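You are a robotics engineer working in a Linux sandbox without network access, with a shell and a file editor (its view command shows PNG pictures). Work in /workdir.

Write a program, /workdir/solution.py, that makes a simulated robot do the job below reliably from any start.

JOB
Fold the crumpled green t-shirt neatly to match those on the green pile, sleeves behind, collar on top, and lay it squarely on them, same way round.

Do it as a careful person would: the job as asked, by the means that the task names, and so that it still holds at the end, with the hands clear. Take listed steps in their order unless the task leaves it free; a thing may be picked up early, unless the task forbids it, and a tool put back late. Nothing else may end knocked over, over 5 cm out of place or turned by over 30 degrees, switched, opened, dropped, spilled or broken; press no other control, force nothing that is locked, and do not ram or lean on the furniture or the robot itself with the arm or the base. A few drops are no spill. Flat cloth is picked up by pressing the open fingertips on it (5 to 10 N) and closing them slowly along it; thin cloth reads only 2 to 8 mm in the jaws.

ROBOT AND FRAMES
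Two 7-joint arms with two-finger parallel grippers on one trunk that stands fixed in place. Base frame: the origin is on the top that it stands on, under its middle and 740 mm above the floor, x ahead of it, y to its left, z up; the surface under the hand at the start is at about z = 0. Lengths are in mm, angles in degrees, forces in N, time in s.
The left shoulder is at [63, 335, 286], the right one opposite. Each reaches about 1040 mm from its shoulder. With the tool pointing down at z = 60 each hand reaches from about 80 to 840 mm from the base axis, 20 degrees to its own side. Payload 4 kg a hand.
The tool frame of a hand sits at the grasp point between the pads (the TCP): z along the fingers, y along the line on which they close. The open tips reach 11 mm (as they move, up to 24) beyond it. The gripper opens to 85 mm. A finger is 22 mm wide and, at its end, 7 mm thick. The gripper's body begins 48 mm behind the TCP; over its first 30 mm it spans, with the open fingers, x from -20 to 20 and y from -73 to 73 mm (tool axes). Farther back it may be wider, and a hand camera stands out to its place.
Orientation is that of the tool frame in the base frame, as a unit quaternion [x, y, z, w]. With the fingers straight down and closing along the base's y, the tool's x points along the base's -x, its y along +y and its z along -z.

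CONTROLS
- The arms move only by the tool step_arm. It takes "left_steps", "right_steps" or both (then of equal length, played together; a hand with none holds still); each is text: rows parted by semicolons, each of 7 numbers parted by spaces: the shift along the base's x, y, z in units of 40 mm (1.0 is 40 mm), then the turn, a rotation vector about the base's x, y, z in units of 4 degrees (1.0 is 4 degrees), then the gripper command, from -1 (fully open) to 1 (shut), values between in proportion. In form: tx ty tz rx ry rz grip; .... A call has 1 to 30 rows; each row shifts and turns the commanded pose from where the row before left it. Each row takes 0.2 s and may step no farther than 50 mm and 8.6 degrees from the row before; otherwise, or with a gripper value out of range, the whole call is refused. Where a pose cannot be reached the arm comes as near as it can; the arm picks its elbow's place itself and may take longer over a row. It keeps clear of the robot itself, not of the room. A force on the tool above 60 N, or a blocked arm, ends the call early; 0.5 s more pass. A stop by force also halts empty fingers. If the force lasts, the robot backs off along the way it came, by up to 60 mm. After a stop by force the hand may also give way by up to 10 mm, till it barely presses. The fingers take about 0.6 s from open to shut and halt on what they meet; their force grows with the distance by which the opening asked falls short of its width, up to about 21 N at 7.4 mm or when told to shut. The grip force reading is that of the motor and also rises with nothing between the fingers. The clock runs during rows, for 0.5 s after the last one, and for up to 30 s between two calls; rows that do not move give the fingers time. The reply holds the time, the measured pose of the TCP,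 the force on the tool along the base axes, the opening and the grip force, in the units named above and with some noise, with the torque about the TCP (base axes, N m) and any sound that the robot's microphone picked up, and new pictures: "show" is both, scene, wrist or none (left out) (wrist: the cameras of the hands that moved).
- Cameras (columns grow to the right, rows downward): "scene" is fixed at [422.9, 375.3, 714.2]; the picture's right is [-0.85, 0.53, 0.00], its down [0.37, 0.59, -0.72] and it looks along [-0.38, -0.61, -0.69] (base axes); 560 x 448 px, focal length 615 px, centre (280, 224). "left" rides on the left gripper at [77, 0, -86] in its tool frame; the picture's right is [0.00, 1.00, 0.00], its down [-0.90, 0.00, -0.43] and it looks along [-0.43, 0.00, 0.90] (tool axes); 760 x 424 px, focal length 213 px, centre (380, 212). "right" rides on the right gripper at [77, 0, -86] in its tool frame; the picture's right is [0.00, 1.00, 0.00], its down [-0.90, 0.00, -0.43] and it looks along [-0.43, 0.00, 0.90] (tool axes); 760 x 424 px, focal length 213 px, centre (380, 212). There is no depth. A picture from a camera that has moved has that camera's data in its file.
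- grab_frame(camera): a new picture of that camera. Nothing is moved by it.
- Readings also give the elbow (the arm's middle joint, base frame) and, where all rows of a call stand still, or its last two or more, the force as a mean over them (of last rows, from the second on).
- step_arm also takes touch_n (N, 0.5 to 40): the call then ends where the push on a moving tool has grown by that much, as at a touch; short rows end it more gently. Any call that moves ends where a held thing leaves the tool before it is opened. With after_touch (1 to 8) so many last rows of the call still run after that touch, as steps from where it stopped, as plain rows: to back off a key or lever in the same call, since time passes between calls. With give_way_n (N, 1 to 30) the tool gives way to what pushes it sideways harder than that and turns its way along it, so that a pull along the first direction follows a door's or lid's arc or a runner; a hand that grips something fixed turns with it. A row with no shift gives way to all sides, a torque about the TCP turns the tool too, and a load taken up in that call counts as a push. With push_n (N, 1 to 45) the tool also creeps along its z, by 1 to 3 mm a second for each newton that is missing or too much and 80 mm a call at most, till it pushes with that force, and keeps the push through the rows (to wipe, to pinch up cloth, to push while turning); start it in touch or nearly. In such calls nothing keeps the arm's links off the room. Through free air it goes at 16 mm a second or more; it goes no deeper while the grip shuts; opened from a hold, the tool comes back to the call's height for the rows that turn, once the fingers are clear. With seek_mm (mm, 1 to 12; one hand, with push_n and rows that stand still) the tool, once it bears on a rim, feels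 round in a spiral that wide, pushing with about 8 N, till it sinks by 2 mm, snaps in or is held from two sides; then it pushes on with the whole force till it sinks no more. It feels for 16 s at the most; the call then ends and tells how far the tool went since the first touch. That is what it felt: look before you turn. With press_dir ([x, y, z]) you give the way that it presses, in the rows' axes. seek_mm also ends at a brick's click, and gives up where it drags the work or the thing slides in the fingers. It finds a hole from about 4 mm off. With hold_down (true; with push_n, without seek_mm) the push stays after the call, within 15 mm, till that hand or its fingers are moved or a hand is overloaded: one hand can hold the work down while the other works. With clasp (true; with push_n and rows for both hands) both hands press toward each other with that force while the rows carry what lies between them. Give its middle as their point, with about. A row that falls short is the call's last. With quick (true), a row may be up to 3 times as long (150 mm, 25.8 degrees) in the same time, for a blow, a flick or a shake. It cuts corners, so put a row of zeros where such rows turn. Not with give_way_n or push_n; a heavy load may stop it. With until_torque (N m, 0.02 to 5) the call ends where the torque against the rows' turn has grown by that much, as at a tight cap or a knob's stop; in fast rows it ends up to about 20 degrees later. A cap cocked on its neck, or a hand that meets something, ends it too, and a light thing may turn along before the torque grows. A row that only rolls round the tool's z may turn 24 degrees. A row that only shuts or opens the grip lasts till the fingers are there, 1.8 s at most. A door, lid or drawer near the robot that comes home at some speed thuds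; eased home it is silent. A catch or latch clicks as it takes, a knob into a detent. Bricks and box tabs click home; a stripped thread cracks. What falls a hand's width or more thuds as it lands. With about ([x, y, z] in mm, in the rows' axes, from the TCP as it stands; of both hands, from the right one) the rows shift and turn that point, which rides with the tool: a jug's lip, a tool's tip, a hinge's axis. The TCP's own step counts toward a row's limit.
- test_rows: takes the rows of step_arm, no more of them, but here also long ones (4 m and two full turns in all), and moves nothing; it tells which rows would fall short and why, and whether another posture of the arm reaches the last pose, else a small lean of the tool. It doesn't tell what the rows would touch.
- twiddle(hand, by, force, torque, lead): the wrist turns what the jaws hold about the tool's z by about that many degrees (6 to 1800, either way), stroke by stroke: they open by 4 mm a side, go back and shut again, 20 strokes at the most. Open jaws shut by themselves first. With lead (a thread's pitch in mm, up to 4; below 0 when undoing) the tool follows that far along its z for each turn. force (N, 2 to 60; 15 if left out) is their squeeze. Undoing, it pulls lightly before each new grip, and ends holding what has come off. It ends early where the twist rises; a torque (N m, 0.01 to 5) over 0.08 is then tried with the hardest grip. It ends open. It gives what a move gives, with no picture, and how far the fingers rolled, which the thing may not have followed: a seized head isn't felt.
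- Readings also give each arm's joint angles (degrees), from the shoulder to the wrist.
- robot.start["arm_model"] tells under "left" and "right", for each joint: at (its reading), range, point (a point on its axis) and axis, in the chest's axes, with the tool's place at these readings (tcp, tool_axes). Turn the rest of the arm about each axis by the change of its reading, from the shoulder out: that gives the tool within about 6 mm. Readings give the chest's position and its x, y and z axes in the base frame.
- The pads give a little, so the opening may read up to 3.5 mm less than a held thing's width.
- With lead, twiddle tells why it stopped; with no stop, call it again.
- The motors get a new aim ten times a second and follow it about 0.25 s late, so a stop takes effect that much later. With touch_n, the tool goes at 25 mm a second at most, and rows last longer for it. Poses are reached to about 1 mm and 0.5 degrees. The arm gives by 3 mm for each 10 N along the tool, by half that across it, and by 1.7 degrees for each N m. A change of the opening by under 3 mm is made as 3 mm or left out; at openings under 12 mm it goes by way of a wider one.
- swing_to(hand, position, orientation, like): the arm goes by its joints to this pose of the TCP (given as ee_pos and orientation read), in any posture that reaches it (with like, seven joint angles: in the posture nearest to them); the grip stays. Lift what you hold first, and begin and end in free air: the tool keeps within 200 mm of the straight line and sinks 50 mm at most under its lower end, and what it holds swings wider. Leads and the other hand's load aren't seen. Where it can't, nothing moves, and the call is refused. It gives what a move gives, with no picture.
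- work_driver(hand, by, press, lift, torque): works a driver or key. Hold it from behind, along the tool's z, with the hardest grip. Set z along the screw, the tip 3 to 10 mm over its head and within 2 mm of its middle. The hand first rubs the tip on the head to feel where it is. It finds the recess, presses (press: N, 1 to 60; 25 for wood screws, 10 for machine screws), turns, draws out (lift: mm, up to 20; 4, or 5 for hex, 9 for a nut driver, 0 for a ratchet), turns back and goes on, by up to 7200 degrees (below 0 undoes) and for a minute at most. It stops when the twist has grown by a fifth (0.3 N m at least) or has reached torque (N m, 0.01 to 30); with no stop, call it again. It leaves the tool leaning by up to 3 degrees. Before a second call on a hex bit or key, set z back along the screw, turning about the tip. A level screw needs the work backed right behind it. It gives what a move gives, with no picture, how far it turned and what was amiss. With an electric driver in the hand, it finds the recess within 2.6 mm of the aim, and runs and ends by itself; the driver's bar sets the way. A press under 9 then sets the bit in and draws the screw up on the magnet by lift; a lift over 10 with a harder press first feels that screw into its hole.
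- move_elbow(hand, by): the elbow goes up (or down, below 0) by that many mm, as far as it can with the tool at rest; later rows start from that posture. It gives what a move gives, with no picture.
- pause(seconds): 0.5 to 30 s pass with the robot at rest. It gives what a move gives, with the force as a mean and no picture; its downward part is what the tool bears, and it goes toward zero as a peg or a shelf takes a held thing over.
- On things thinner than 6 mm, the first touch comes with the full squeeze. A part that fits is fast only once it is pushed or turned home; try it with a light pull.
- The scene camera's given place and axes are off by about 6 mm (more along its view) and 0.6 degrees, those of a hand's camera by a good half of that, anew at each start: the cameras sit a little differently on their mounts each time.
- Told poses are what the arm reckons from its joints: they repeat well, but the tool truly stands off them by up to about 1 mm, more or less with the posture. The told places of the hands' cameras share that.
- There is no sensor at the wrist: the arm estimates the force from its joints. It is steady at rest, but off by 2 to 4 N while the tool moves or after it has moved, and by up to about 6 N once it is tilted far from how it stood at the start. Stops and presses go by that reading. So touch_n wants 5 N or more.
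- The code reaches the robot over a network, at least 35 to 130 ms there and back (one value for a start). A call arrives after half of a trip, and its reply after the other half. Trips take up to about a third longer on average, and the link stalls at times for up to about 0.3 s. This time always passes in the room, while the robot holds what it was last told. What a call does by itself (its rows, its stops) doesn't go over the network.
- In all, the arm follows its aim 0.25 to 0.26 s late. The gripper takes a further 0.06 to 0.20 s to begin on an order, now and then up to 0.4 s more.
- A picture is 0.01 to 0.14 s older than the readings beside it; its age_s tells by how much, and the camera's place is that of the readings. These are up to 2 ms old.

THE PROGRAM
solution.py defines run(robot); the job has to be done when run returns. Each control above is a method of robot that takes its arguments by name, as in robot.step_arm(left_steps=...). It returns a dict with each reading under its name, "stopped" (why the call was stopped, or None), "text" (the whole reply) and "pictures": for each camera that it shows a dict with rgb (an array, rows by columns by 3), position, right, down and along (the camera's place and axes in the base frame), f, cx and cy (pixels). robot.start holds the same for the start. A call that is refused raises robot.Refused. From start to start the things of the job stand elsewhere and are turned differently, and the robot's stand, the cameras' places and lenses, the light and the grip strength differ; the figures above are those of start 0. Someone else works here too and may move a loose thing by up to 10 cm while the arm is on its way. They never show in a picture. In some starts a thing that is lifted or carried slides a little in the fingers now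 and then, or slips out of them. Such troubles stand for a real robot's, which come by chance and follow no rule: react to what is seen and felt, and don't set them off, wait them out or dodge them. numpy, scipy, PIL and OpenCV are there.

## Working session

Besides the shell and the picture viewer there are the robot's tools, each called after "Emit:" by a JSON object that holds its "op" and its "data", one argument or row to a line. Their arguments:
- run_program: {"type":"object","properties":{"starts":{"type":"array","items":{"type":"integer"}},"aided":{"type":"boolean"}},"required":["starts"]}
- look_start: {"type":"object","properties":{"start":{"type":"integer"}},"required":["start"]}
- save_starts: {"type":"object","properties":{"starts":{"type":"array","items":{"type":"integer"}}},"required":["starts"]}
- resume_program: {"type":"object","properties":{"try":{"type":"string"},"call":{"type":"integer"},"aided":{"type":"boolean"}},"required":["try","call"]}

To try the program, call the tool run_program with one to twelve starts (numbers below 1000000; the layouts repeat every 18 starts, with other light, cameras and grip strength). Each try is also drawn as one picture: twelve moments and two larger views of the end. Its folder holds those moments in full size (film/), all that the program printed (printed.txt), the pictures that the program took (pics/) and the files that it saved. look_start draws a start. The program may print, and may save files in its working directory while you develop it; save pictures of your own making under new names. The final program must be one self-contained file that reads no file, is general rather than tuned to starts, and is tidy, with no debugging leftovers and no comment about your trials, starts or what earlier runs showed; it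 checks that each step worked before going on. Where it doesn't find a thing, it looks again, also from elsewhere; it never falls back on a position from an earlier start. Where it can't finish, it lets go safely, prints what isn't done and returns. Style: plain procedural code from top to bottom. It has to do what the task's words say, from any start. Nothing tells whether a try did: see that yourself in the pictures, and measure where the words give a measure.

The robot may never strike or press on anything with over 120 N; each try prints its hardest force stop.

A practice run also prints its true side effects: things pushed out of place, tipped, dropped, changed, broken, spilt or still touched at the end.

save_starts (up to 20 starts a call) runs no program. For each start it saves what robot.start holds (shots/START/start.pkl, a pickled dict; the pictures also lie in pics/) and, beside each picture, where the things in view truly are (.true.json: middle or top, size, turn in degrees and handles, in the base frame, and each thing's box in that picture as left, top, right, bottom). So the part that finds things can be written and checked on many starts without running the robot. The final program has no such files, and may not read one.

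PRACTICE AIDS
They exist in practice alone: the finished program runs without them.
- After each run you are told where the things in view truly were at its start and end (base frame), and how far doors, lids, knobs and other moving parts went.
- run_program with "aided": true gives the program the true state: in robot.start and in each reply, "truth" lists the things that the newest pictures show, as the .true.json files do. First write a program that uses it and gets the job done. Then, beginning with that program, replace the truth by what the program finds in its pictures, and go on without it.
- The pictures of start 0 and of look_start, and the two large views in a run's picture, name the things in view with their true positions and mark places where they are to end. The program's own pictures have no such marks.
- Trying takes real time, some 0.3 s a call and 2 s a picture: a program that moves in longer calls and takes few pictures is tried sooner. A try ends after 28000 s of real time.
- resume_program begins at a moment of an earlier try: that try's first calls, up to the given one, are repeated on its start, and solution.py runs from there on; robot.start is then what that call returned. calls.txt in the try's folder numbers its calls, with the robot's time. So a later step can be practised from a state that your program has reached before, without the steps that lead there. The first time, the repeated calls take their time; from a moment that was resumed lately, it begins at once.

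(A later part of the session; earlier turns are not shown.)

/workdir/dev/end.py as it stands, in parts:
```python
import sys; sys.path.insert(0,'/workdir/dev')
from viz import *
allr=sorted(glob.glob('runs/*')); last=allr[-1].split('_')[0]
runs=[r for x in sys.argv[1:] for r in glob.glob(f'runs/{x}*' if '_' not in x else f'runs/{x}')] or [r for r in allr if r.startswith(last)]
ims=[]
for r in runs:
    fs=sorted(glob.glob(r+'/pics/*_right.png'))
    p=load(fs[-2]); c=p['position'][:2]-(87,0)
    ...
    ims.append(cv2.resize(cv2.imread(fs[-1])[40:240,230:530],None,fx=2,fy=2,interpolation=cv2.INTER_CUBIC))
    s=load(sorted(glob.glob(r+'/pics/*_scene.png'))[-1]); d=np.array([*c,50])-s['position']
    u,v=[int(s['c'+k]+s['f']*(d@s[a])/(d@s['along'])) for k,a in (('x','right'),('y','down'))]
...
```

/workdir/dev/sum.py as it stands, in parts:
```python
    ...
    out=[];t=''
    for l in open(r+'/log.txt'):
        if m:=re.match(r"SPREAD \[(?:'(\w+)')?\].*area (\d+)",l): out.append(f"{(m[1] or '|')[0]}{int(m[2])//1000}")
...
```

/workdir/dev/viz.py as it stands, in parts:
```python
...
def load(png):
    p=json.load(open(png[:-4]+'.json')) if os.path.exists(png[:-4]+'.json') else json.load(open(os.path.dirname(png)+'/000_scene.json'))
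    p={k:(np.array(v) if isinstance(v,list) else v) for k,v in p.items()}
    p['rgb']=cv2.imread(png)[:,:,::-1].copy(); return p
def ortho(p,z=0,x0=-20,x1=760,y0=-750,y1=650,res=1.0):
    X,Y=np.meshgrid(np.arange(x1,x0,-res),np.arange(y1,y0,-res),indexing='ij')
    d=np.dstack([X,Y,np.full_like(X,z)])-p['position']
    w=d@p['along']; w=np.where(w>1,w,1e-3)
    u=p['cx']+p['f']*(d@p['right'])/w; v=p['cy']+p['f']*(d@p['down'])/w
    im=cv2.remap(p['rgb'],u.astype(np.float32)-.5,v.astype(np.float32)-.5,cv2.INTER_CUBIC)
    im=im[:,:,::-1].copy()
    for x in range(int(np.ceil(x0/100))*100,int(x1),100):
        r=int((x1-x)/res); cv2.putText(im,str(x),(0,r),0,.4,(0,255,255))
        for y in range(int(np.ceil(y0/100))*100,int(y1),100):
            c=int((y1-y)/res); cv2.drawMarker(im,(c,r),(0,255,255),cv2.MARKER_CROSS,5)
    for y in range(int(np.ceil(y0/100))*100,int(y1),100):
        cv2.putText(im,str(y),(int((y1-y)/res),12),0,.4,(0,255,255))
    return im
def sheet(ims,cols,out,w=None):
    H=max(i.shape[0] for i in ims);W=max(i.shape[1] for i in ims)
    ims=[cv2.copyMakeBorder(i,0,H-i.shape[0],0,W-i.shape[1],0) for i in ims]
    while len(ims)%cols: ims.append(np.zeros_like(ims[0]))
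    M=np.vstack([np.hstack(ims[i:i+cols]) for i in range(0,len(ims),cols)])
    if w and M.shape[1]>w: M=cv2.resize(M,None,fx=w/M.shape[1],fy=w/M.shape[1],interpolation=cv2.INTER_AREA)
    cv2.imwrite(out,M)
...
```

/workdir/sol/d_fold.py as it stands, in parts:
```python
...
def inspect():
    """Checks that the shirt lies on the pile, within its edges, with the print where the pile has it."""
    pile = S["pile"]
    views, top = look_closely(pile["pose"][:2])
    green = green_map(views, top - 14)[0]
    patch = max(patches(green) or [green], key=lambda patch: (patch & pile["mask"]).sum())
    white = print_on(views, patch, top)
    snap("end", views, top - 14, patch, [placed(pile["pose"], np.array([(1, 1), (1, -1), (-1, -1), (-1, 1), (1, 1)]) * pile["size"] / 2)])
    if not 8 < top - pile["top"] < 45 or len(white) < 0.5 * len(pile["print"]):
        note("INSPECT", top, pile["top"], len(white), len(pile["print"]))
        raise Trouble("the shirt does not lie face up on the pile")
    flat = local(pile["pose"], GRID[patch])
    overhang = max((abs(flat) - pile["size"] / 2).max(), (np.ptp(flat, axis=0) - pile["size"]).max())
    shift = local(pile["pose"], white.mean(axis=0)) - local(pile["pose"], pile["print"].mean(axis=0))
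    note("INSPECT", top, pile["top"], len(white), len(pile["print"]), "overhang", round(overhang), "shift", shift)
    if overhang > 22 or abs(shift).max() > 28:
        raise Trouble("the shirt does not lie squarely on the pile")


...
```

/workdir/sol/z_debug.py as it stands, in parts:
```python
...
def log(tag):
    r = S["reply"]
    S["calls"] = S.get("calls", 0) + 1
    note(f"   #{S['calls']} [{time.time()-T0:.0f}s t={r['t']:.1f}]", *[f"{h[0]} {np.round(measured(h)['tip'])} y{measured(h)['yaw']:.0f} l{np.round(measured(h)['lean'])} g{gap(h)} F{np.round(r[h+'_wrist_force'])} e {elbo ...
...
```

```bash
cd /workdir; cat > dev/ends.py <<'EOF'
"""top view + scene view of each run's end, true pile outline drawn"""
import sys; sys.path.insert(0,'/workdir/dev')
from viz import *
allr=sorted(glob.glob('runs/*')); last=allr[-1].split('_')[0]
runs=[r for x in (sys.argv[1:] or [last]) for r in sorted(glob.glob(f'runs/{x}*'))]
GY={-482:{0,6,15,17},-432:{1,13},-382:{2,5,11,14},-332:{3,9,10},-632:{4,7,8},-282:{12},-582:{16}}
ims=[]
for r in runs:
    if 'lies on the pile' not in open(r+'/printed.txt').read(): continue
    n=int(r.split('start')[1])%18; c=np.array([334 if n in (2,5,6,11,13,14,16,17) else 284,[y for y in GY if n in GY[y]][0]],float)
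    fs=sorted(glob.glob(r+'/pics/*_right.png'),key=lambda f:int(f.split('/')[-1].split('_')[0]))
    dev=os.path.exists(r+'/log.txt')
    p=load(fs[-2])
    im=ortho(p,80,c[0]-135,c[0]+135,c[1]-135,c[1]+135,res=0.75)
    im=np.clip(im*(120/np.median(im[120:240,120:240,1])),0,255).astype(np.uint8)
    cv2.rectangle(im,(int(180-90/.75),int(180-99.5/.75)),(int(180+90/.75),int(180+99.5/.75)),(0,0,255),1)
    cv2.putText(im,r[5:],(100,352),0,.5,(0,255,255),2)
    s=load(sorted(glob.glob(r+'/pics/*_scene.png'),key=lambda f:int(f.split('/')[-1].split('_')[0]))[-1]) if dev else None
    if dev:
        d=np.array([*c,50])-s['position']
        u,v=[int(s['c'+k]+s['f']*(d@s[a])/(d@s['along'])) for k,a in (('x','right'),('y','down'))]
        big=cv2.copyMakeBorder(s['rgb'][:,:,::-1],300,300,300,300,0)
        side=cv2.resize(big[v+200:v+400,u+200:u+400],(300,300),interpolation=cv2.INTER_CUBIC)
        im=np.hstack([im,cv2.copyMakeBorder(np.clip(side*1.3,0,255).astype(np.uint8),30,im.shape[0]-330,0,0,0)])
    ims.append(im)
sheet(ims,3 if dev else 5,'v/a.png',1980)
EOF
sed -i '1a import os' dev/ends.py; python3 dev/ends.py 064
```

```text
(no output)
```

View /workdir/v/a.png

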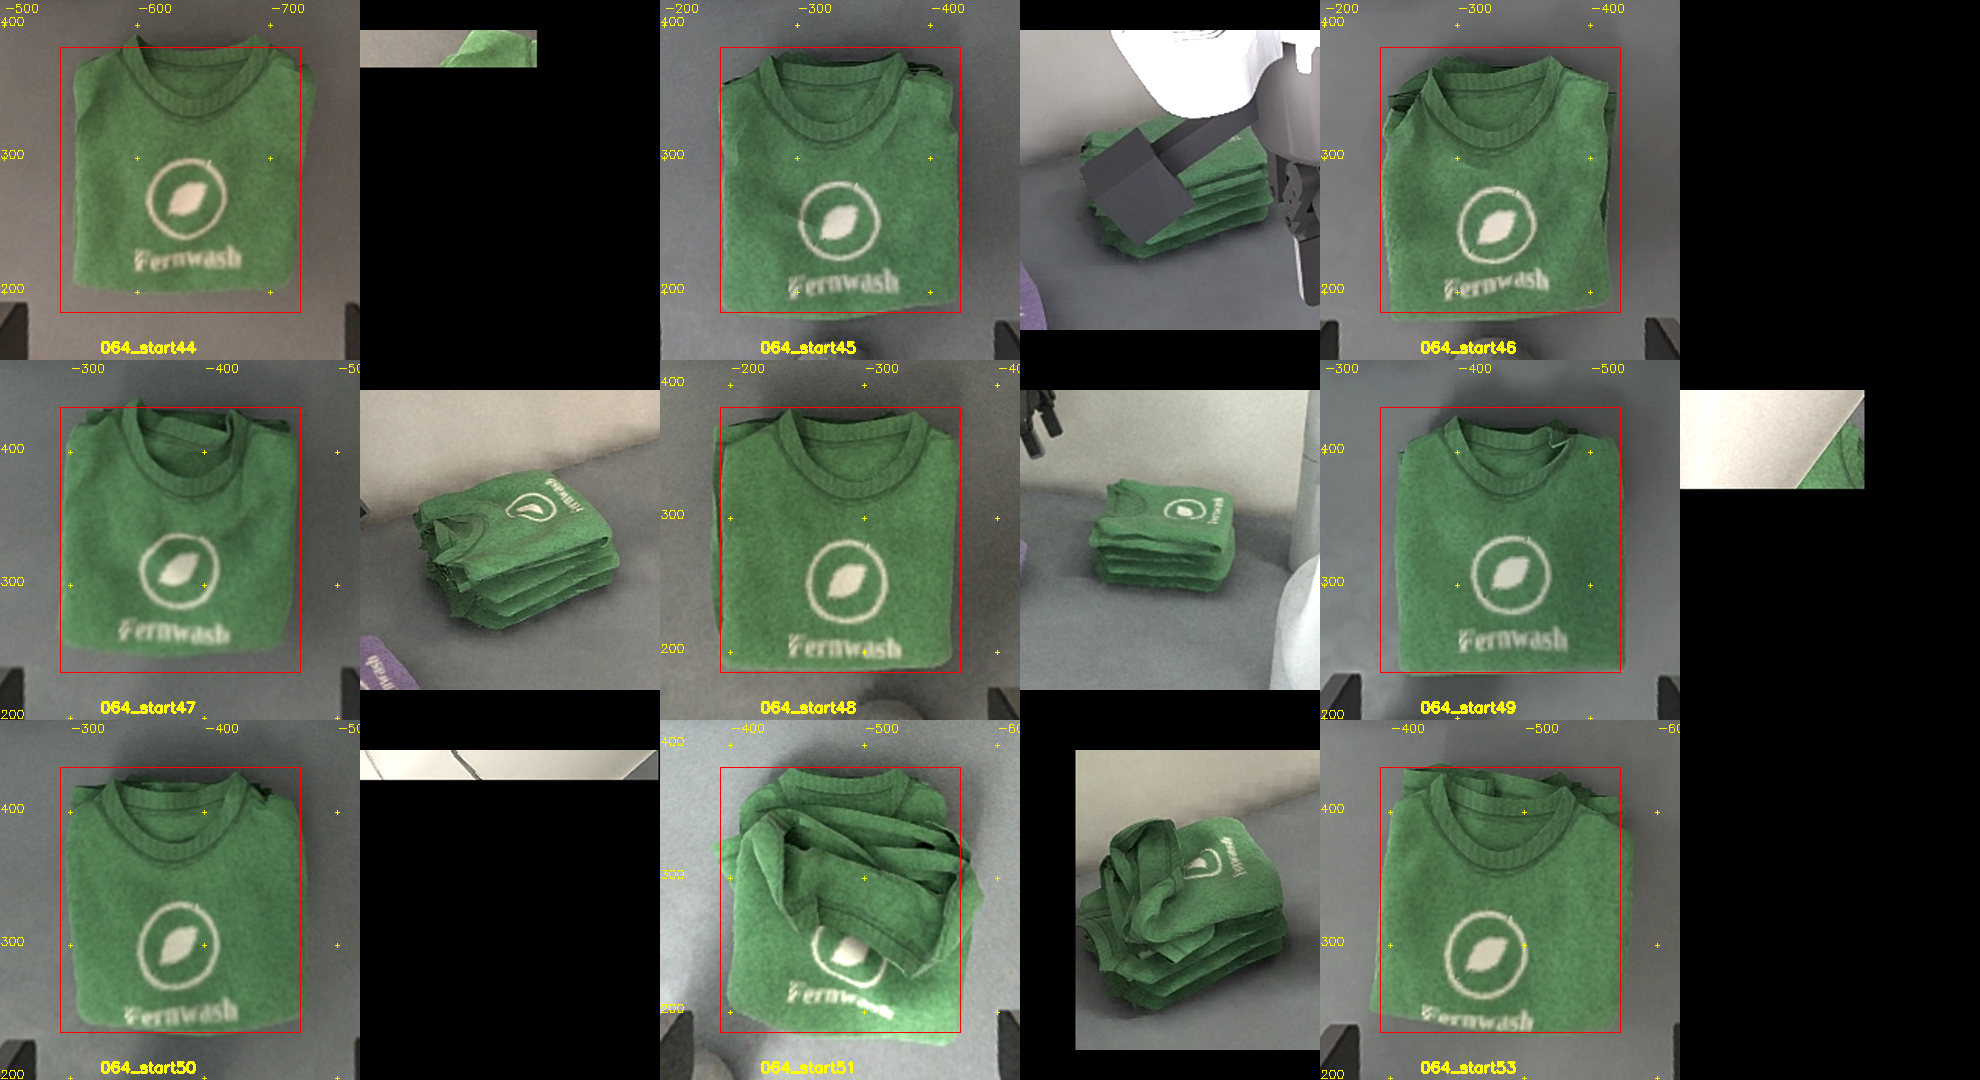

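```bash
cd /workdir; ls; ls sol dev; wc -l sol/*.py; ls runs | tail -30
```

```text
cache
dev
pics
runs
shots
sol
solution.py
start0
v
dev:
at.py
base.py
e1.py
e10.py
e11.py
e12.py
e13.py
e14.py
e15.py
e16.py
e2.py
e3.py
e4.py
e5.py
e6.py
e7.py
e8.py
e9.py
end.py
ends.py
f1.py
f2.py
f3.py
f4.py
f5.py
f6.py
f7.py
f8.py
fake.py
final.py
g1.py
h1.py
h2.py
ik0.py
last.py
lg.sh
mk.sh
raw.py
res.sh
show.py
show.sh
snaps.py
sol_042
sub.py
sum.py
t1.py
t10.py
t11.py
t2.py
t3.py
t4.py
t5.py
t6.py
t7.py
t8.py
t9.py
viz.py
x_grip.py
x_half.py
x_smooth.py
x_stack.py
xg.sh
xs.sh

sol:
a_motion.py
b_vision.py
c_task.py
d_fold.py
z_debug.py
  422 sol/a_motion.py
  321 sol/b_vision.py
  444 sol/c_task.py
  265 sol/d_fold.py
   81 sol/z_debug.py
 1533 total
051_start4
052_start4
053_start4
054_start1
054_start12
055_start12
056_start12
057_start12
058_start12
059_start12
060_start21
060_start23
060_start25
061_start12
062_start12
063_start23
063_start34
063_start36
064_start37
064_start38
064_start42
064_start44
064_start45
064_start46
064_start47
064_start48
064_start49
064_start50
064_start51
064_start53
```

```bash
cd /workdir; cat sol/a_motion.py sol/b_vision.py
```

```text
"""Fold the crumpled green t-shirt and lay it on the green pile.

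The shirt is hung from its far ends until its sleeves show, spread face down with the collar toward
the robot, folded in at both sides and then in half, lifted by its shoulders and laid face up on the pile.
Lengths are in mm and angles in degrees, in the base frame.
"""
import itertools
import math

import cv2
import numpy as np
from scipy import ndimage as ndi
from scipy.optimize import minimize
from scipy.spatial.distance import cdist
from scipy.spatial.transform import Rotation as Rot

HANDS = ("left", "right")
SIDE = {"left": 1, "right": -1}
OTHER = {"left": "right", "right": "left"}
SHOULDER = {h: np.array([61.0, 333.0 * SIDE[h], 286.0]) for h in HANDS}
UPPER_ARM, FOREARM, HAND = 421.0, 314.0, 309.5
TIP = 24.5  # the shut fingertips reach this far beyond the TCP
HOLDING = 0.7  # least opening that shows cloth in the jaws
LOOK_HEIGHT = 400.0
ATTEMPTS = 8

S = {}  # the robot, its last reply, the commanded poses and what has been found


class Trouble(Exception):
    """A step did not work; the shirt has to be looked at anew."""


# ---------------------------------------------------------------- geometry

def unit(v):
    v = np.asarray(v, float)
    return v / max(np.linalg.norm(v), 1e-9)


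def heading(angle):
    return np.array([math.cos(math.radians(angle)), math.sin(math.radians(angle))])


def bearing(v):
    return math.degrees(math.atan2(v[1], v[0]))


def wrap(angle):
    return (angle + 180) % 360 - 180


def placed(pose, points):
    """Points of a frame with the pose (x, y, angle), in the base frame."""
    return np.asarray(pose[:2]) + np.asarray(points, float) @ np.array([heading(pose[2]), heading(pose[2] + 90)])


def local(pose, points):
    """Points of the base frame, in the frame with this pose."""
    return (np.asarray(points, float) - pose[:2]) @ np.array([heading(pose[2]), heading(pose[2] + 90)]).T


# ---------------------------------------------------------------- the arms
# A hand's pose is the place of its shut fingertips, its yaw and its lean. At yaw 0 the fingers close
# along y with the camera toward -x. The lean is a level vector, in degrees, that swings the tips its way.

# Spheres (x, y, z from the fingertips, radius) that cover a hand and its camera.
HAND_SPHERES = np.array([(0, 0, -15, 16), (0, 0, -60, 36), (0, 30, -100, 30), (0, -30, -100, 30), (77, 25, -115, 25),
                         (77, -25, -115, 25)] + [(0, 0, -back, 44) for back in range(135, 340, 50)], float)


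def rotation(vector):
    return cv2.Rodrigues(np.asarray(vector, float))[0]


def rotation_vector(turn):
    axis = np.array([turn[2, 1] - turn[1, 2], turn[0, 2] - turn[2, 0], turn[1, 0] - turn[0, 1]]) / 2
    return unit(axis) * math.atan2(np.linalg.norm(axis), (np.trace(turn) - 1) / 2)


def attitude(yaw, lean):
    """The tool's axes, as columns."""
    return rotation(np.radians([lean[1], -lean[0], 0])) @ rotation([0, 0, math.radians(yaw)]) * (-1, 1, -1)


def pointing(lean):
    angle = math.hypot(*lean)
    share = math.sin(math.radians(angle)) / max(angle, 1e-9)
    return np.array([lean[0] * share, lean[1] * share, -math.cos(math.radians(angle))])


def azimuth(h, p):
    return bearing(np.asarray(p[:2]) - SHOULDER[h][:2])


def elbow_over(h, wrist):
    """The elbow in the plain posture, where it stands highest."""
    x, y, z = wrist - SHOULDER[h]
    d, level = math.hypot(x, y, z), math.hypot(x, y)
    slope = math.asin(z / d) - math.acos(max(-1, min(1, (d * d + FOREARM ** 2 - UPPER_ARM ** 2) / (2 * d * FOREARM))))
    return wrist - FOREARM * np.array([x / level * math.cos(slope), y / level * math.cos(slope), math.sin(slope)])


def in_reach(h, tip, lean, margin=0.0):
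    axis = pointing(lean)
    wrist = tip - (HAND + TIP) * axis
    if not 258 + margin < math.dist(wrist, SHOULDER[h]) < 712 - margin:
        return False
    elbow = elbow_over(h, wrist)
    bend = math.degrees(math.acos((wrist - elbow) @ axis / (FOREARM + 1e-6)))
    tipped_back = (SHOULDER[h] - elbow)[:2] @ heading(azimuth(h, wrist))
    return bend < 105 - margin / 4 and tipped_back < (max(25, lookup(S["walls"], SHOULDER[h][:2]) - 130) if "walls" in S else 25)


def reach_lean(h, tip, wanted):
    """The lean nearest to the wanted one with which the arm reaches the tip; None if there is none."""
    outward = heading(azimuth(h, tip))
    for extra in sorted(range(-50, 91), key=abs):
        if in_reach(h, tip, wanted + extra * outward):
            return wanted + extra * outward
    return None


def tilt_at(h, pose):
    lean = reach_lean(h, pose["tip"], pose["lean"])
    return pose["lean"] if lean is None else lean


def level_lean(h, xy, yaw, wanted=0.0):
    """Like reach_lean at the table, but only about the closing line, which keeps both fingertips down."""
    for angle in sorted(range(-55, 56), key=lambda a: abs(a - wanted)):
        if all(in_reach(h, np.array([*xy, z]), angle * heading(yaw), 6) for z in (0, 50)):
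            return angle * heading(yaw)
    return None


def spheres(h, tip, axes, wrist, elbow):
    """Spheres (x, y, z, radius) that cover an arm."""
    joints = np.array([wrist, elbow, SHOULDER[h], SHOULDER[h] * (1, 1, 0)])
    links = (joints[:3, None] + np.diff(joints, axis=0)[:, None] * np.linspace(0.15, 1, 6)[:, None]).reshape(-1, 3)
    return np.c_[np.vstack([tip + HAND_SPHERES[:, :3] @ axes.T, links]), np.r_[HAND_SPHERES[:, 3], np.full(len(links), 47)]]


def off_walls(arm):
    """How far an arm stays from the walls and from whatever may be mounted on them."""
    return (lookup(S["walls"], arm[:, :2]) - arm[:, 3] - 18 * (arm[:, 2] > 150)).min() if "walls" in S else 100.0


def off_trunk(arm):
    """How far an arm stays from the post between the arms, and its hand from its own base."""
    return min((np.hypot(arm[:, 0], arm[:, 1]) - arm[:, 3]).min() - 30, cdist(arm[:8, :3], arm[-6:, :3]).min() - 85)


def apart(left, right):
    return (cdist(left[:, :3], right[:, :3]) - left[:, None, 3] - right[:, 3]).min()


def plain_arm(h, pose):
    """The spheres of an arm that holds this pose in the plain posture, and its own leeway there."""
    lean = reach_lean(h, pose["tip"], pose["lean"])
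    if lean is None:
        return None, -100.0
    axes = attitude(pose["yaw"], lean)
    wrist = pose["tip"] - (HAND + TIP) * axes[:, 2]
    arm = spheres(h, pose["tip"], axes, wrist, elbow_over(h, wrist))
    twist = abs(pose["yaw"] - azimuth(h, pose["tip"]) - 180)
    return arm, min(off_walls(arm), off_trunk(arm), 2 * (170 - twist))


def leeway(poses):
    """How far the arms in these poses stay from each other, the walls, the trunk and the wrists' stops."""
    (left, own_left), (right, own_right) = (plain_arm(h, poses[h]) for h in HANDS)
    return -100.0 if left is None or right is None else min(own_left, own_right, apart(left, right))


def leeway_along(poses, stations):
    """The least leeway of the arms as they go from these poses through these stations."""
    least = leeway(poses)
    for station in stations:
        poses = {h: arrived(poses[h], station[h]) if h in station else poses[h] for h in HANDS}
        least = min(least, leeway(poses))
        if least < -20:
            break
    return least


def linkage(h, joints):
    """At these joint angles: a point on each joint's axis, those axes, the TCP and the tool's axes."""
    model = S["model"][h]
    turn, shift, points, axes = np.eye(3), S["chest"], [], []
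    for axis, point, angle in zip(model["axis"], model["point"], np.radians(joints - model["at"])):
        points.append(turn @ point + shift)
        axes.append(turn @ axis)
        turn = turn @ rotation(axis * angle)
        shift = points[-1] - turn @ point
    return np.array(points), np.array(axes), turn @ model["tcp"] + shift, turn @ model["tool_axes"].T


def postures(h, rows):
    """The arm's spheres after each of these rows: it follows them with the least turn of its joints."""
    joints = np.array(S["reply"][h + "_joint angles"])
    points, axes, tcp, tool = linkage(h, joints)
    goal, wanted, arms = tcp, tool, []
    for row in rows:
        count = 1 + int(max(np.linalg.norm(row[:3]), np.linalg.norm(row[3:6]) / 2) * 1.5)
        for _ in range(count):
            goal, wanted = goal + 40 * row[:3] / count, rotation(np.radians(4 * row[3:6] / count)) @ wanted
            jacobian = np.c_[np.cross(axes, tcp - points) / 300, axes].T
            miss = np.r_[(goal - tcp) / 300, rotation_vector(wanted @ tool.T)]
            step = np.degrees(jacobian.T @ np.linalg.solve(jacobian @ jacobian.T + 1e-4 * np.eye(6), miss))
            joints = np.clip(joints + step, *S["model"][h]["range"].T)
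            points, axes, tcp, tool = linkage(h, joints)
        arms.append(spheres(h, tcp + TIP * tool[:, 2], tool, points[5], points[3]))
    S["predicted"] = dict(S.get("predicted", {}), **{h: joints})
    return arms


def clears_walls(rows):
    """Whether the arms, elbows and all, keep off the walls through these rows, or at least come no nearer."""
    for h, part in rows.items():
        room = [off_walls(arm) for arm in postures(h, [np.zeros(7), *part])]
        if min(room) < min(3, room[0] - 3):
            note("   WALL", h, round(room[0]), round(min(room)), int(np.argmin(room)), len(room))
            return False
    return True


def gap(h):
    return S["reply"][h + "_finger_gap"]


def measured(h):
    reply = S["reply"]
    axes = Rot.from_quat(reply[h + "_orientation"]).as_matrix()
    lean = unit(axes[:2, 2]) * math.degrees(math.acos(np.clip(-axes[2, 2], -1, 1)))
    tip = np.array(reply[h + "_ee_pos"]) + TIP * axes[:, 2]
    yaw = bearing((attitude(0, lean).T @ axes[:, 0]) * [1, -1, 1])
    joints = reply[h + "_joint angles"]
    guess = azimuth(h, tip) + 180 - SIDE[h] * joints[6]
    return {"tip": tip, "yaw": guess + wrap(yaw - guess), "lean": lean, "tilt": lean}


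def to(xy=None, z=None, yaw=None, lean=None, gap=None, speed=45.0, rows=1):
    """A waypoint; what is left out stays as it is. The speed is in mm a row."""
    return {"xy": xy, "z": z, "yaw": yaw, "lean": lean, "gap": gap, "speed": speed, "rows": rows}


def arrived(pose, point):
    xy = pose["tip"][:2] if point["xy"] is None else point["xy"]
    z = pose["tip"][2] if point["z"] is None else point["z"]
    goal = {key: pose[key] if point[key] is None else point[key] for key in ("yaw", "lean", "gap")}
    return dict(goal, tip=np.array([*xy, z], float), lean=np.array(goal["lean"], float))


def leg(h, start, goal, count):
    """The rows that take a hand from one pose to the next, and the pose reached."""
    rows, last = [], start
    off = start["tilt"] - tilt_at(h, start)
    for t in np.arange(1, count + 1) / count:
        pose = {key: start[key] + (goal[key] - start[key]) * t for key in ("tip", "yaw", "lean", "gap")}
        pose["tilt"] = tilt_at(h, pose) + off * (1 - t)
        shift = pose["tip"] - last["tip"] - TIP * (pointing(pose["tilt"]) - pointing(last["tilt"]))
        turn = rotation_vector(attitude(pose["yaw"], pose["tilt"]) @ attitude(last["yaw"], last["tilt"]).T)
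        rows.append(np.array([*(shift / 40), *(np.degrees(turn) / 4), np.clip(1 - pose["gap"] / 42.5, -1, 1)]))
        last = pose
    return rows, last


def rows_for(stations):
    """The rows that take the hands through these stations in step, and the poses at their end."""
    poses = {h: S["pose"][h] for h in HANDS if any(h in station for station in stations)}
    rows = {h: [] for h in poses}
    for station in stations:
        goals = {h: arrived(poses[h], station.get(h, to())) for h in poses}
        count = max(max(point["rows"], math.ceil(np.linalg.norm(goals[h]["tip"] - poses[h]["tip"]) / point["speed"]))
                    for h, point in station.items())
        for _ in range(8):
            legs = {h: leg(h, poses[h], goals[h], count) for h in poses}
            worst = max(max(np.linalg.norm(r[:3]) / 1.24, np.linalg.norm(r[3:6]) / 2.12) for part, _ in legs.values() for r in part)
            if worst <= 1:
                break
            count = math.ceil(count * min(worst, 2))
        for h in poses:
            rows[h] += legs[h][0]
            poses[h] = legs[h][1]
    return rows, poses


def as_steps(rows):
    return {h + "_steps": "; ".join(" ".join(f"{x:.5f}" for x in row) for row in part) for h, part in rows.items()}


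def play(stations, show=None, **options):
    """Moves the hands through these stations, each a waypoint by hand; tells whether they got to the end."""
    rows, poses = rows_for(stations)
    if not clears_walls(rows):
        for h in rows:
            if S["pose"][h]["tip"][2] > 150 and S["pose"][h]["gap"] > 0:
                untwist(h)
        rows, poses = rows_for(stations)
        if not clears_walls(rows):
            raise Trouble("an arm would have come too near a wall")
    total = max(len(part) for part in rows.values())
    for first in range(0, total, 30):
        if show and first + 30 >= total:
            options["show"] = show
        S["reply"] = S["robot"].step_arm(**as_steps({h: part[first:first + 30] for h, part in rows.items()}), **options)
        log("call")
        if S["reply"]["stopped"] or "out of reach" in S["reply"]["text"]:
            if "touch_n" not in options: note("SHORT", {h: np.round(poses[h]["tip"]) for h in poses}, extra())
            for h in poses:
                S["pose"][h] = dict(measured(h), gap=S["pose"][h]["gap"])
            return False
    for h in poses:
        off = np.linalg.norm(linkage(h, S["predicted"][h])[0][3] - linkage(h, np.array(S["reply"][h + "_joint angles"]))[0][3])
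        if off > 25: note("ELBOW OFF", h, round(off), S["predicted"][h], S["reply"][h + "_joint angles"])
    S["pose"].update(poses)
    return True


def move(stations, show=None):
    if not play(stations, show):
        raise Trouble(S["reply"]["stopped"] or "a pose was out of reach")


def untwist(h):
    """Swings an arm whose joints have drifted back into its plain posture; the hand must be in free air."""
    reply, pose = S["reply"], S["pose"][h]
    joints = reply[h + "_joint angles"]
    if abs(joints[2]) > 20 or abs(joints[4]) > 20 or joints[5] < 0:
        toward = azimuth(h, pose["tip"])
        plain = [-SIDE[h] * toward, 15, 0, joints[3], 0, abs(joints[5]), SIDE[h] * wrap(toward + 180 - pose["yaw"])]
        try:
            S["reply"] = S["robot"].swing_to(hand=h, position=reply[h + "_ee_pos"], orientation=reply[h + "_orientation"], like=plain)
        except S["robot"].Refused as e:
            note("REFUSED", e)
            return
        log("swing")
        S["pose"][h] = dict(measured(h), gap=pose["gap"])


def passable(stations):
    """Whether the arms can follow these stations from where they are, by their model and by the robot's own test."""
    if not clears_walls(rows_for(stations)[0]):
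        return False
    rows = {}
    for h in HANDS:
        rows[h], pose = [], S["pose"][h]
        for station in stations[:30]:
            part, pose = leg(h, pose, arrived(pose, station.get(h, to())), max(1, 30 // len(stations)))
< truncated lines 351-428 >
...60, CELL)
GRID = np.dstack(np.meshgrid(XS, YS, indexing="ij"))
GREEN = 0.17  # how much greener than the table the cloth is at its edge (log of the colour ratio)
OWN_FINGERS = np.array([(60, 424), (160, 300), (230, 285), (282, 238), (314, 238), (314, 345), (446, 345), (446, 238),
                        (478, 238), (530, 285), (600, 300), (700, 424)])


def lookup(chart, points):
    """The values of a map of the table at these points."""
    cells = np.rint((np.asarray(points) - GRID[0, 0]) / CELL).astype(int)
    return chart[cells[..., 0].clip(0, len(XS) - 1), cells[..., 1].clip(0, len(YS) - 1)]


def depth_in(mask):
    """The distance to the edge of a mask: above zero within it, below zero outside."""
    return CELL * (ndi.distance_transform_edt(mask) - ndi.distance_transform_edt(~mask)) + np.where(mask, -0.5, 0.5) * CELL


def sample(picture, points, z, blur=0.6):
    """The log colours that a picture shows at these points of a level plane, and where it shows them at all."""
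    rays = np.dstack([points, np.full(points.shape[:2], z)]) - np.asarray(picture["position"])
    along = np.maximum(rays @ np.asarray(picture["along"]), 1e-3)
    u = (picture["cx"] - 0.5 + picture["f"] * (rays @ np.asarray(picture["right"])) / along).astype(np.float32)
    v = (picture["cy"] - 0.5 + picture["f"] * (rays @ np.asarray(picture["down"])) / along).astype(np.float32)
    colours = np.log(cv2.GaussianBlur(picture["rgb"].astype(np.float32), (0, 0), blur) + 4)
    clear = np.ones(colours.shape[:2], np.uint8)
    cv2.fillPoly(clear, [OWN_FINGERS], 0)
    return cv2.remap(colours, u, v, cv2.INTER_LINEAR), cv2.remap(clear, u, v, cv2.INTER_NEAREST) > 0


def hue(colours):
    """Red and blue against green."""
    return colours[..., ::2] - colours[..., 1:2]


def greenness(h, colours):
    return -(hue(colours) - S["table hue"][h]).max(axis=-1)


def pictures(hands=HANDS):
    return [(h, S["reply"]["pictures"][h]) for h in hands]


def table_hue(picture):
    """The commonest hue below a camera; it stands for the table in that camera's colour cast."""
    colours, seen = sample(picture, GRID, 0, 2.0)
    near = seen & (np.linalg.norm(GRID - picture["position"][:2], axis=2) < 300)
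    hues = hue(colours)[near]
    hues = hues[hues.max(axis=1) > -0.22]
    counts, reds, blues = np.histogram2d(*hues.T, bins=100, range=[[-0.5, 0.5]] * 2)
    i, j = np.unravel_index(ndi.gaussian_filter(counts, 1.5).argmax(), counts.shape)
    return np.array([reds[i], blues[j]]) + 0.005


def green_map(views, z):
    """Where all the views that reach show green at that height, and where any view reaches."""
    votes, seen = np.ones(GRID.shape[:2], bool), np.zeros(GRID.shape[:2], bool)
    for h, picture in views:
        colours, shown = sample(picture, GRID, z)
        votes &= ndi.binary_closing(shown & (greenness(h, colours) > GREEN), iterations=6) | ~shown
        seen |= shown
    return votes & seen, seen


def patches(mask, least=4000):
    """The connected parts of a mask with their holes filled, largest first."""
    labels, count = ndi.label(ndi.binary_opening(mask, iterations=2))
    areas = ndi.sum(np.ones(mask.shape), labels, range(1, count + 1)) * CELL ** 2
    return [ndi.binary_fill_holes(labels == k + 1) for k in np.argsort(-areas) if areas[k] > least]


def print_on(views, mask, z):
    """The points of a patch of cloth that show the white print."""
    inner = ndi.binary_erosion(mask, iterations=3)
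    best = np.zeros((0, 2))
    for h, picture in views:
        colours, shown = sample(picture, GRID, z)
        if (inner & shown).any():
            red = colours[..., 0] - np.median(colours[..., 0][inner & shown])
            tint = hue(colours) - S["table hue"][h]
            white = inner & shown & (red > 0.45) & (greenness(h, colours) < GREEN) & (tint[..., 0] > tint[..., 1] + 0.03)
            if white.sum() > len(best):
                best = GRID[white]
    return best


def drawn(polygon):
    mask = np.zeros(GRID.shape[:2], np.uint8)
    cv2.fillPoly(mask, [np.rint((np.asarray(polygon) - GRID[0, 0])[:, ::-1] / CELL * 16).astype(np.int32)], 1, shift=4)
    return mask > 0


def hull(points):
    return drawn(cv2.convexHull(points.astype(np.float32))[:, 0])


def edge_along(mask, start, direction, limit=260):
    """The first point outside a mask on the way from a point within it."""
    way = np.asarray(start) + np.arange(0, limit, 0.5)[:, None] * direction
    return way[np.argmin(lookup(mask, way))]


def box_of(mask):
    """The pose of the rectangle that fits the sides of a patch, and its two sizes."""
    points = GRID[mask]
    contour = GRID[mask & ~ndi.binary_erosion(mask)]
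    centre, _, angle = cv2.minAreaRect(points.astype(np.float32))
    fits = []
    for turn in np.arange(-8, 8.1, 0.5):
        rim = local((*centre, angle + turn), contour)
        low, high = np.percentile(rim, [8, 92], axis=0)
        fits.append((np.minimum(np.minimum(abs(rim - low), abs(rim - high)).min(axis=1), 6).mean(), angle + turn))
    angle = min(fits)[1]
    flat = local((*centre, angle), points)
    low, high = flat.min(axis=0) - CELL / 2, flat.max(axis=0) + CELL / 2
    return np.array([*placed((*centre, angle), (low + high) / 2), angle]), high - low


# ---------------------------------------------------------------- the table and the pile

def bare_and_taken(views):
    """Where these views show the bare table, and where they show a thing that is not green."""
    bare, taken, cloth = (np.zeros(GRID.shape[:2]) for _ in range(3))
    for h, picture in views:
        colours, shown = sample(picture, GRID, 0, 1.5)
        tint = hue(colours) - S["table hue"][h]
        plain = shown & (abs(tint).max(axis=2) < 0.085) & (tint[..., 0] - tint[..., 1] < 0.065)
        green = shown & (greenness(h, colours) > 0.06) & ndi.binary_dilation(greenness(h, colours) > GREEN, iterations=5)
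        weight = 1 / np.linalg.norm(np.dstack([GRID, np.zeros(bare.shape)]) - picture["position"], axis=2) ** 6
        bare += weight * plain
        cloth += weight * green
        taken += weight * (shown & ~plain & ~green)
    taken = ndi.binary_opening(taken > bare + cloth, iterations=3)
    return (bare > 0) & ~taken, taken


def map_table(views):
    """Maps the walls, the things on the table, and how well each hand reaches down to it and high over it."""
    bare, S["things"] = bare_and_taken(views)
    table = GRID[patches(ndi.binary_closing(bare, iterations=2))[0]]
    rim = np.vstack([table, table * (0, 1) - (100, 0), table * (1, 0) + (0, YS[-1] + 100)])
    S["walls"] = depth_in(hull(rim))
    S["low"], S["high"] = {}, {}
    for h in HANDS:
        own, other, trunk = (np.linalg.norm(GRID - at, axis=2) for at in (SHOULDER[h][:2], SHOULDER[OTHER[h]][:2], (0, 0)))
        S["low"][h] = np.minimum.reduce([own - 165, 710 - own, other - 150, trunk - 125, S["walls"] - 55, GRID[..., 0] - 140])
        S["high"][h] = np.minimum.reduce([own - 150, 800 - own, other - 170, trunk - 140, S["walls"] - 60, GRID[..., 0] - 115])


def map_room(shirt, other_cloth):
    """Maps how far it is from each place to the nearest thing but the shirt."""
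    taken = (S["things"] & ~ndi.binary_dilation(shirt, iterations=6)) | (S["walls"] < 0)
    for patch in other_cloth:
        taken |= hull(GRID[patch])
    for centre in (SHOULDER["left"][:2], SHOULDER["right"][:2], (0, 0)):
        taken |= np.linalg.norm(GRID - centre, axis=2) < 50
    S["room"] = depth_in(~taken)


def shortfall(places, angle, needs):
    """How far short these places fall, at this angle, of the needs: (map, points, value wanted, weight) each."""
    cost = 0
    for chart, points, wanted, weight in needs:
        values = lookup(chart, places[:, None] + placed((0, 0, angle), points))
        cost = cost + weight * (np.maximum(0, wanted - values) ** 2).mean(axis=1)
    return np.sqrt(cost)


def best_spot(angle, needs):
    """The least shortfall at this angle, and the pose that has it."""
    places = GRID[::4, ::4][S["room"][::4, ::4] > 0]
    cost = shortfall(places, angle, needs)
    return cost.min(), np.array([*places[cost.argmin()], angle])


def pile_in(views, z):
    """The pile as these views show it at that height: the squarest green patch that bears the print."""
    green, seen = green_map(views, z)
    found = []
    for patch in patches(green, 15000):
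        pose, size = box_of(patch)
        fill = patch.sum() * CELL ** 2 / size.prod()
        white = print_on(views, patch, z)
        if fill > 0.82 and len(white) > 40 and seen[ndi.binary_dilation(patch, iterations=2)].mean() > 0.995:
            quarters = round(wrap(bearing(white.mean(axis=0) - pose[:2]) - pose[2]) / 90)
            pose[2] = wrap(pose[2] + 90 * quarters)
            found.append((fill, {"pose": pose, "size": size[::-1] if quarters % 2 else size, "mask": patch}))
    return max(found, key=lambda item: item[0])[1] if found else None


def behind_pile(views):
    """The part of the table that the pile, with whatever lies on it, may hide from these views."""
    pile = S["pile"]
    corners = placed(pile["pose"], np.array([(1, 1), (1, -1), (-1, -1), (-1, 1)]) * (pile["size"] / 2 + 25))
    eyes = [np.asarray(picture["position"]) for _, picture in views]
    return hull(np.vstack([corners] + [eye[:2] + (corners - eye[:2]) * eye[2] / (eye[2] - pile["top"] - 55) for eye in eyes]))


def print_height(views, centre):
    """The height at which two views agree best on the cloth round a point."""
    points = centre + np.dstack(np.meshgrid(*[np.arange(-70, 71, 1.5)] * 2, indexing="ij"))
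    scores = {}
    for z in range(10, 150):
        (a, seen_a), (b, seen_b) = (sample(picture, points, z) for _, picture in views)
        both = seen_a & seen_b
        if both.mean() > 0.4:
            scores[z] = np.corrcoef(a[..., 0][both], b[..., 0][both])[0, 1]
    note("print height", max(scores, key=scores.get), max(scores.values()))
    return max(scores, key=scores.get)


# ---------------------------------------------------------------- the shirt's outline
# In the shirt's own frame u runs from the collar's tips to the hem and v across.

LENGTH, HALF_WIDTH = 385.0, 147.0
SLEEVE_END = np.array([98.0, 225.0])
HALF_OUTLINE = np.array([(18, 0), (14, 28), (0, 50), (26, 90), (48, 125), SLEEVE_END, (165, 190), (162, HALF_WIDTH), (LENGTH, HALF_WIDTH)])
OUTLINE = np.vstack([HALF_OUTLINE[::-1] * (1, -1), HALF_OUTLINE[1:]])
YOKE = OUTLINE[2:-2]  # from cuff to cuff by way of the collar
SKIRT = np.array([(235, HALF_WIDTH), (LENGTH, HALF_WIDTH), (LENGTH, -HALF_WIDTH), (235, -HALF_WIDTH)])  # the hem and the sides by it
SKIRTS = [SKIRT * (1, share) for share in (1, 0.93)]  # the sides may be tucked in
YOKE_FOLDED = np.c_[OUTLINE[:, 0].clip(SLEEVE_END[0] - 15), OUTLINE[:, 1]]


def beads(line, step=10.0):
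    """Points along a line of the outline, and the directions from them into the cloth."""
    points, inward = [], []
    for a, b in zip(line, line[1:]):
        count = max(1, round(np.linalg.norm(b - a) / step))
        points += [a + (b - a) * (k + 0.5) / count for k in range(count)]
        inward += [heading(bearing(b - a) - 90)] * count
    return np.array(points), np.array(inward)


def closed(polygon):
    return np.vstack([polygon, polygon[:1]])


def settle(mask, line, pose):
    """Moves a pose till the line lies on the edge of the mask; also gives the share of it that does."""
    depth = depth_in(mask)
    points, inward = beads(line)
    middle = points.mean(axis=0)

    def pose_of(x):
        return np.array([*placed((x[0], x[1], x[2] / 3), -middle), x[2] / 3])

    def depth_at(x, shift):
        cells = (placed(pose_of(x), points + shift * inward) - GRID[0, 0]) / CELL
        return ndi.map_coordinates(depth, cells.T, order=1, mode="nearest")

    def misfit(x):
        return np.log1p((depth_at(x, 0) / 4) ** 2).mean()

    start = np.array([*placed(pose, middle), pose[2] * 3])
    best = minimize(misfit, start, method="Nelder-Mead", options={"initial_simplex": start + 10 * np.eye(4, 3), "xatol": 0.2}).x
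    return pose_of(best), np.mean((depth_at(best, 12) > 0) & (depth_at(best, -12) < 0))


def find_line(mask, line):
    """The pose in which a line of the outline fits the edge of the mask best, and how well."""
    signs = cv2.GaussianBlur(mask[::2, ::2].astype(np.float32), (0, 0), 1.5)
    points, inward = beads(line)
    middle = points.mean(axis=0)
    tries = []
    for angle in range(0, 360, 6):
        kernel = np.zeros((151, 151), np.float32)
        for shift in (12, -12):
            cells = np.rint(placed((0, 0, angle), points - middle + shift * inward) / (2 * CELL)).astype(int) + 75
            np.add.at(kernel, tuple(cells.T), shift)
        score = cv2.filter2D(signs, -1, kernel, borderType=cv2.BORDER_CONSTANT)
        i, j = np.unravel_index(score.argmax(), score.shape)
        tries.append((score[i, j], (*placed((*GRID[2 * i, 2 * j], angle), -middle), angle)))
    return max((settle(mask, line, pose) for _, pose in sorted(tries, reverse=True)[:5]), key=lambda fit: fit[1])


def find_shirt(mask):
    """The shirt's pose, if most of its body shows; else None."""
    fits = [(outline, find_line(mask, closed(outline))[0]) for outline in (OUTLINE, YOKE_FOLDED)]
    note("   find_shirt", [(round(overlap(mask, placed(p, o)), 2), p) for o, p in fits])
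    share, pose = max(((overlap(mask, placed(pose, outline)), pose) for outline, pose in fits), key=lambda item: item[0])
    return pose if share > 0.77 else None


def overlap(mask, polygon):
    shape = drawn(polygon)
    return (mask & shape).sum() / (mask | shape).sum()


def tip_toward(points, reach):
    """The point of the cloth that reaches farthest by this measure, and the bearing from there into the cloth."""
    tip = points[reach > reach.max() - 3]
    tip = tip[np.linalg.norm(tip - points[reach.argmax()], axis=1) < 15].mean(axis=0)
    inward = bearing(points[np.linalg.norm(points - tip, axis=1) < 40].mean(axis=0) - tip)
    return tip - 2 * heading(inward), inward


def tips_of(shirt):
    """The tips of the cloth: each with the bearing into the cloth, and with how much blunter it is than a square corner."""
    points, rim = GRID[shirt], GRID[shirt & ~ndi.binary_erosion(shirt)]
    near = cdist(rim, points) < 45
    share = near.sum(axis=1) * CELL ** 2 / (math.pi * 45 ** 2)
    tips = []
    while share.min() < 0.45:
        k = share.argmin()
        inward = bearing(points[near[k]].mean(axis=0) - rim[k])
        tips.append((rim[k] - heading(inward), inward, max(0, share[k] - 0.28)))
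        share[np.linalg.norm(rim - rim[k], axis=1) < 60] = 1
    return tips


def corner(shirt, pose, near, outward):
    """The tip of the cloth near a point of the shirt's frame that lies farthest out in a direction of that frame."""
    points = GRID[shirt]
    flat = local(pose, points)
    return tip_toward(points, flat @ unit(outward) - 3 * np.maximum(0, np.linalg.norm(flat - near, axis=1) - 80))
```

```bash
cd /workdir; sed -n 345,425p sol/a_motion.py; sed -n 1,12p sol/b_vision.py
```

```text
        return False
    rows = {}
    for h in HANDS:
        rows[h], pose = [], S["pose"][h]
        for station in stations[:30]:
            part, pose = leg(h, pose, arrived(pose, station.get(h, to())), max(1, 30 // len(stations)))
            rows[h] += part
    try:
        text = S["robot"].test_rows(**as_steps(rows))["text"]
    except S["robot"].Refused as e:
        note("REFUSED", e)
        return True
    if "fall short" in text: note("   test_rows", len(stations), text[:160].replace("\n", " "))
    return "fall short" not in text


def swing(start, goal):
    """Stations between two poses of both hands, which wheel round each other instead of passing close."""
    ends = []
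    for poses in (start, goal):
        left, right = poses["left"]["tip"][:2], poses["right"]["tip"][:2]
        ends.append(np.array([*((left + right) / 2), np.linalg.norm(left - right) / 2, 90 + wrap(bearing(left - right) - 90)]))
    count = 3 + int(abs(ends[1][3] - ends[0][3]) // 25)
    stations = []
    for t in np.arange(1, count + 1) / count:
        x, y, half, angle = ends[0] + (ends[1] - ends[0]) * t
        mix = {h: {key: start[h][key] + (goal[h][key] - start[h][key]) * t for key in ("tip", "yaw", "lean")} for h in HANDS}
        stations.append({h: to((x, y) + SIDE[h] * half * heading(angle), mix[h]["tip"][2], mix[h]["yaw"], mix[h]["lean"]) for h in HANDS})
    return stations


def way_to(goal, straight=True):
    """Stations through the air to these poses, by way of each hand's own side if the straight way is tight."""
    def ways():
        if straight:
            yield swing(S["pose"], goal)
        for y in (150, 260):
            via = {h: arrived(S["pose"][h], to((400, S["middle"] + y * SIDE[h]), 260, 180, (0, 0))) for h in HANDS}
            for half in (via, dict(S["pose"], left=via["left"]), dict(S["pose"], right=via["right"])):
                yield swing(S["pose"], half) + (swing(half, via) if half is not via else []) + swing(via, goal)

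    wanted, tried = min(25, leeway(S["pose"]) - 3, leeway(goal) - 3), []
    for way in ways():
        tried.append((leeway_along(S["pose"], way) - 500 * (not clears_walls(rows_for(way)[0])), way))
        if tried[-1][0] >= wanted:
            break
    return max(tried, key=lambda item: item[0])[1]


def travel(poses, show=None):
    """Takes both hands through the air to these poses."""
    for attempt in range(3):
        stations = way_to(poses, attempt == 0)
        for h in HANDS:
            stations[-1][h]["gap"] = poses[h]["gap"]
        if play(stations, show):
            return
        if S["reply"]["stopped"]:
            break
    raise Trouble("the arms could not get where they had to")


def upright(xy, z, yaw=180.0):
    """The pose of an open hand that points straight down."""
    return {"tip": np.array([*xy, z], float), "yaw": yaw, "lean": np.zeros(2), "gap": 85.0}


def aside(poses, stations=()):
    """Adds a pose for the idle hand, if there is one, that keeps it out of the other's way."""
    if len(poses) == 2:
        return poses
    h = OTHER[next(iter(poses))]
    options = []
    for angle, radius in itertools.product(range(0, 91, 15), (280, 380)):
        idle = upright(SHOULDER[h][:2] + radius * heading(SIDE[h] * angle), 300, 180.0 + SIDE[h] * angle)
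        both = dict(poses, **{h: idle})
        options.append((min(leeway_along(both, stations), 60) - 0.03 * np.linalg.norm(idle["tip"] - S["pose"][h]["tip"]), both))
    return max(options, key=lambda option: option[0])[1]


# ---------------------------------------------------------------- pictures

CELL = 2.0
XS, YS = np.arange(20, 860, CELL), np.arange(-940, 760, CELL)
GRID = np.dstack(np.meshgrid(XS, YS, indexing="ij"))
GREEN = 0.17  # how much greener than the table the cloth is at its edge (log of the colour ratio)
OWN_FINGERS = np.array([(60, 424), (160, 300), (230, 285), (282, 238), (314, 238), (314, 345), (446, 345), (446, 238),
                        (478, 238), (530, 285), (600, 300), (700, 424)])
```

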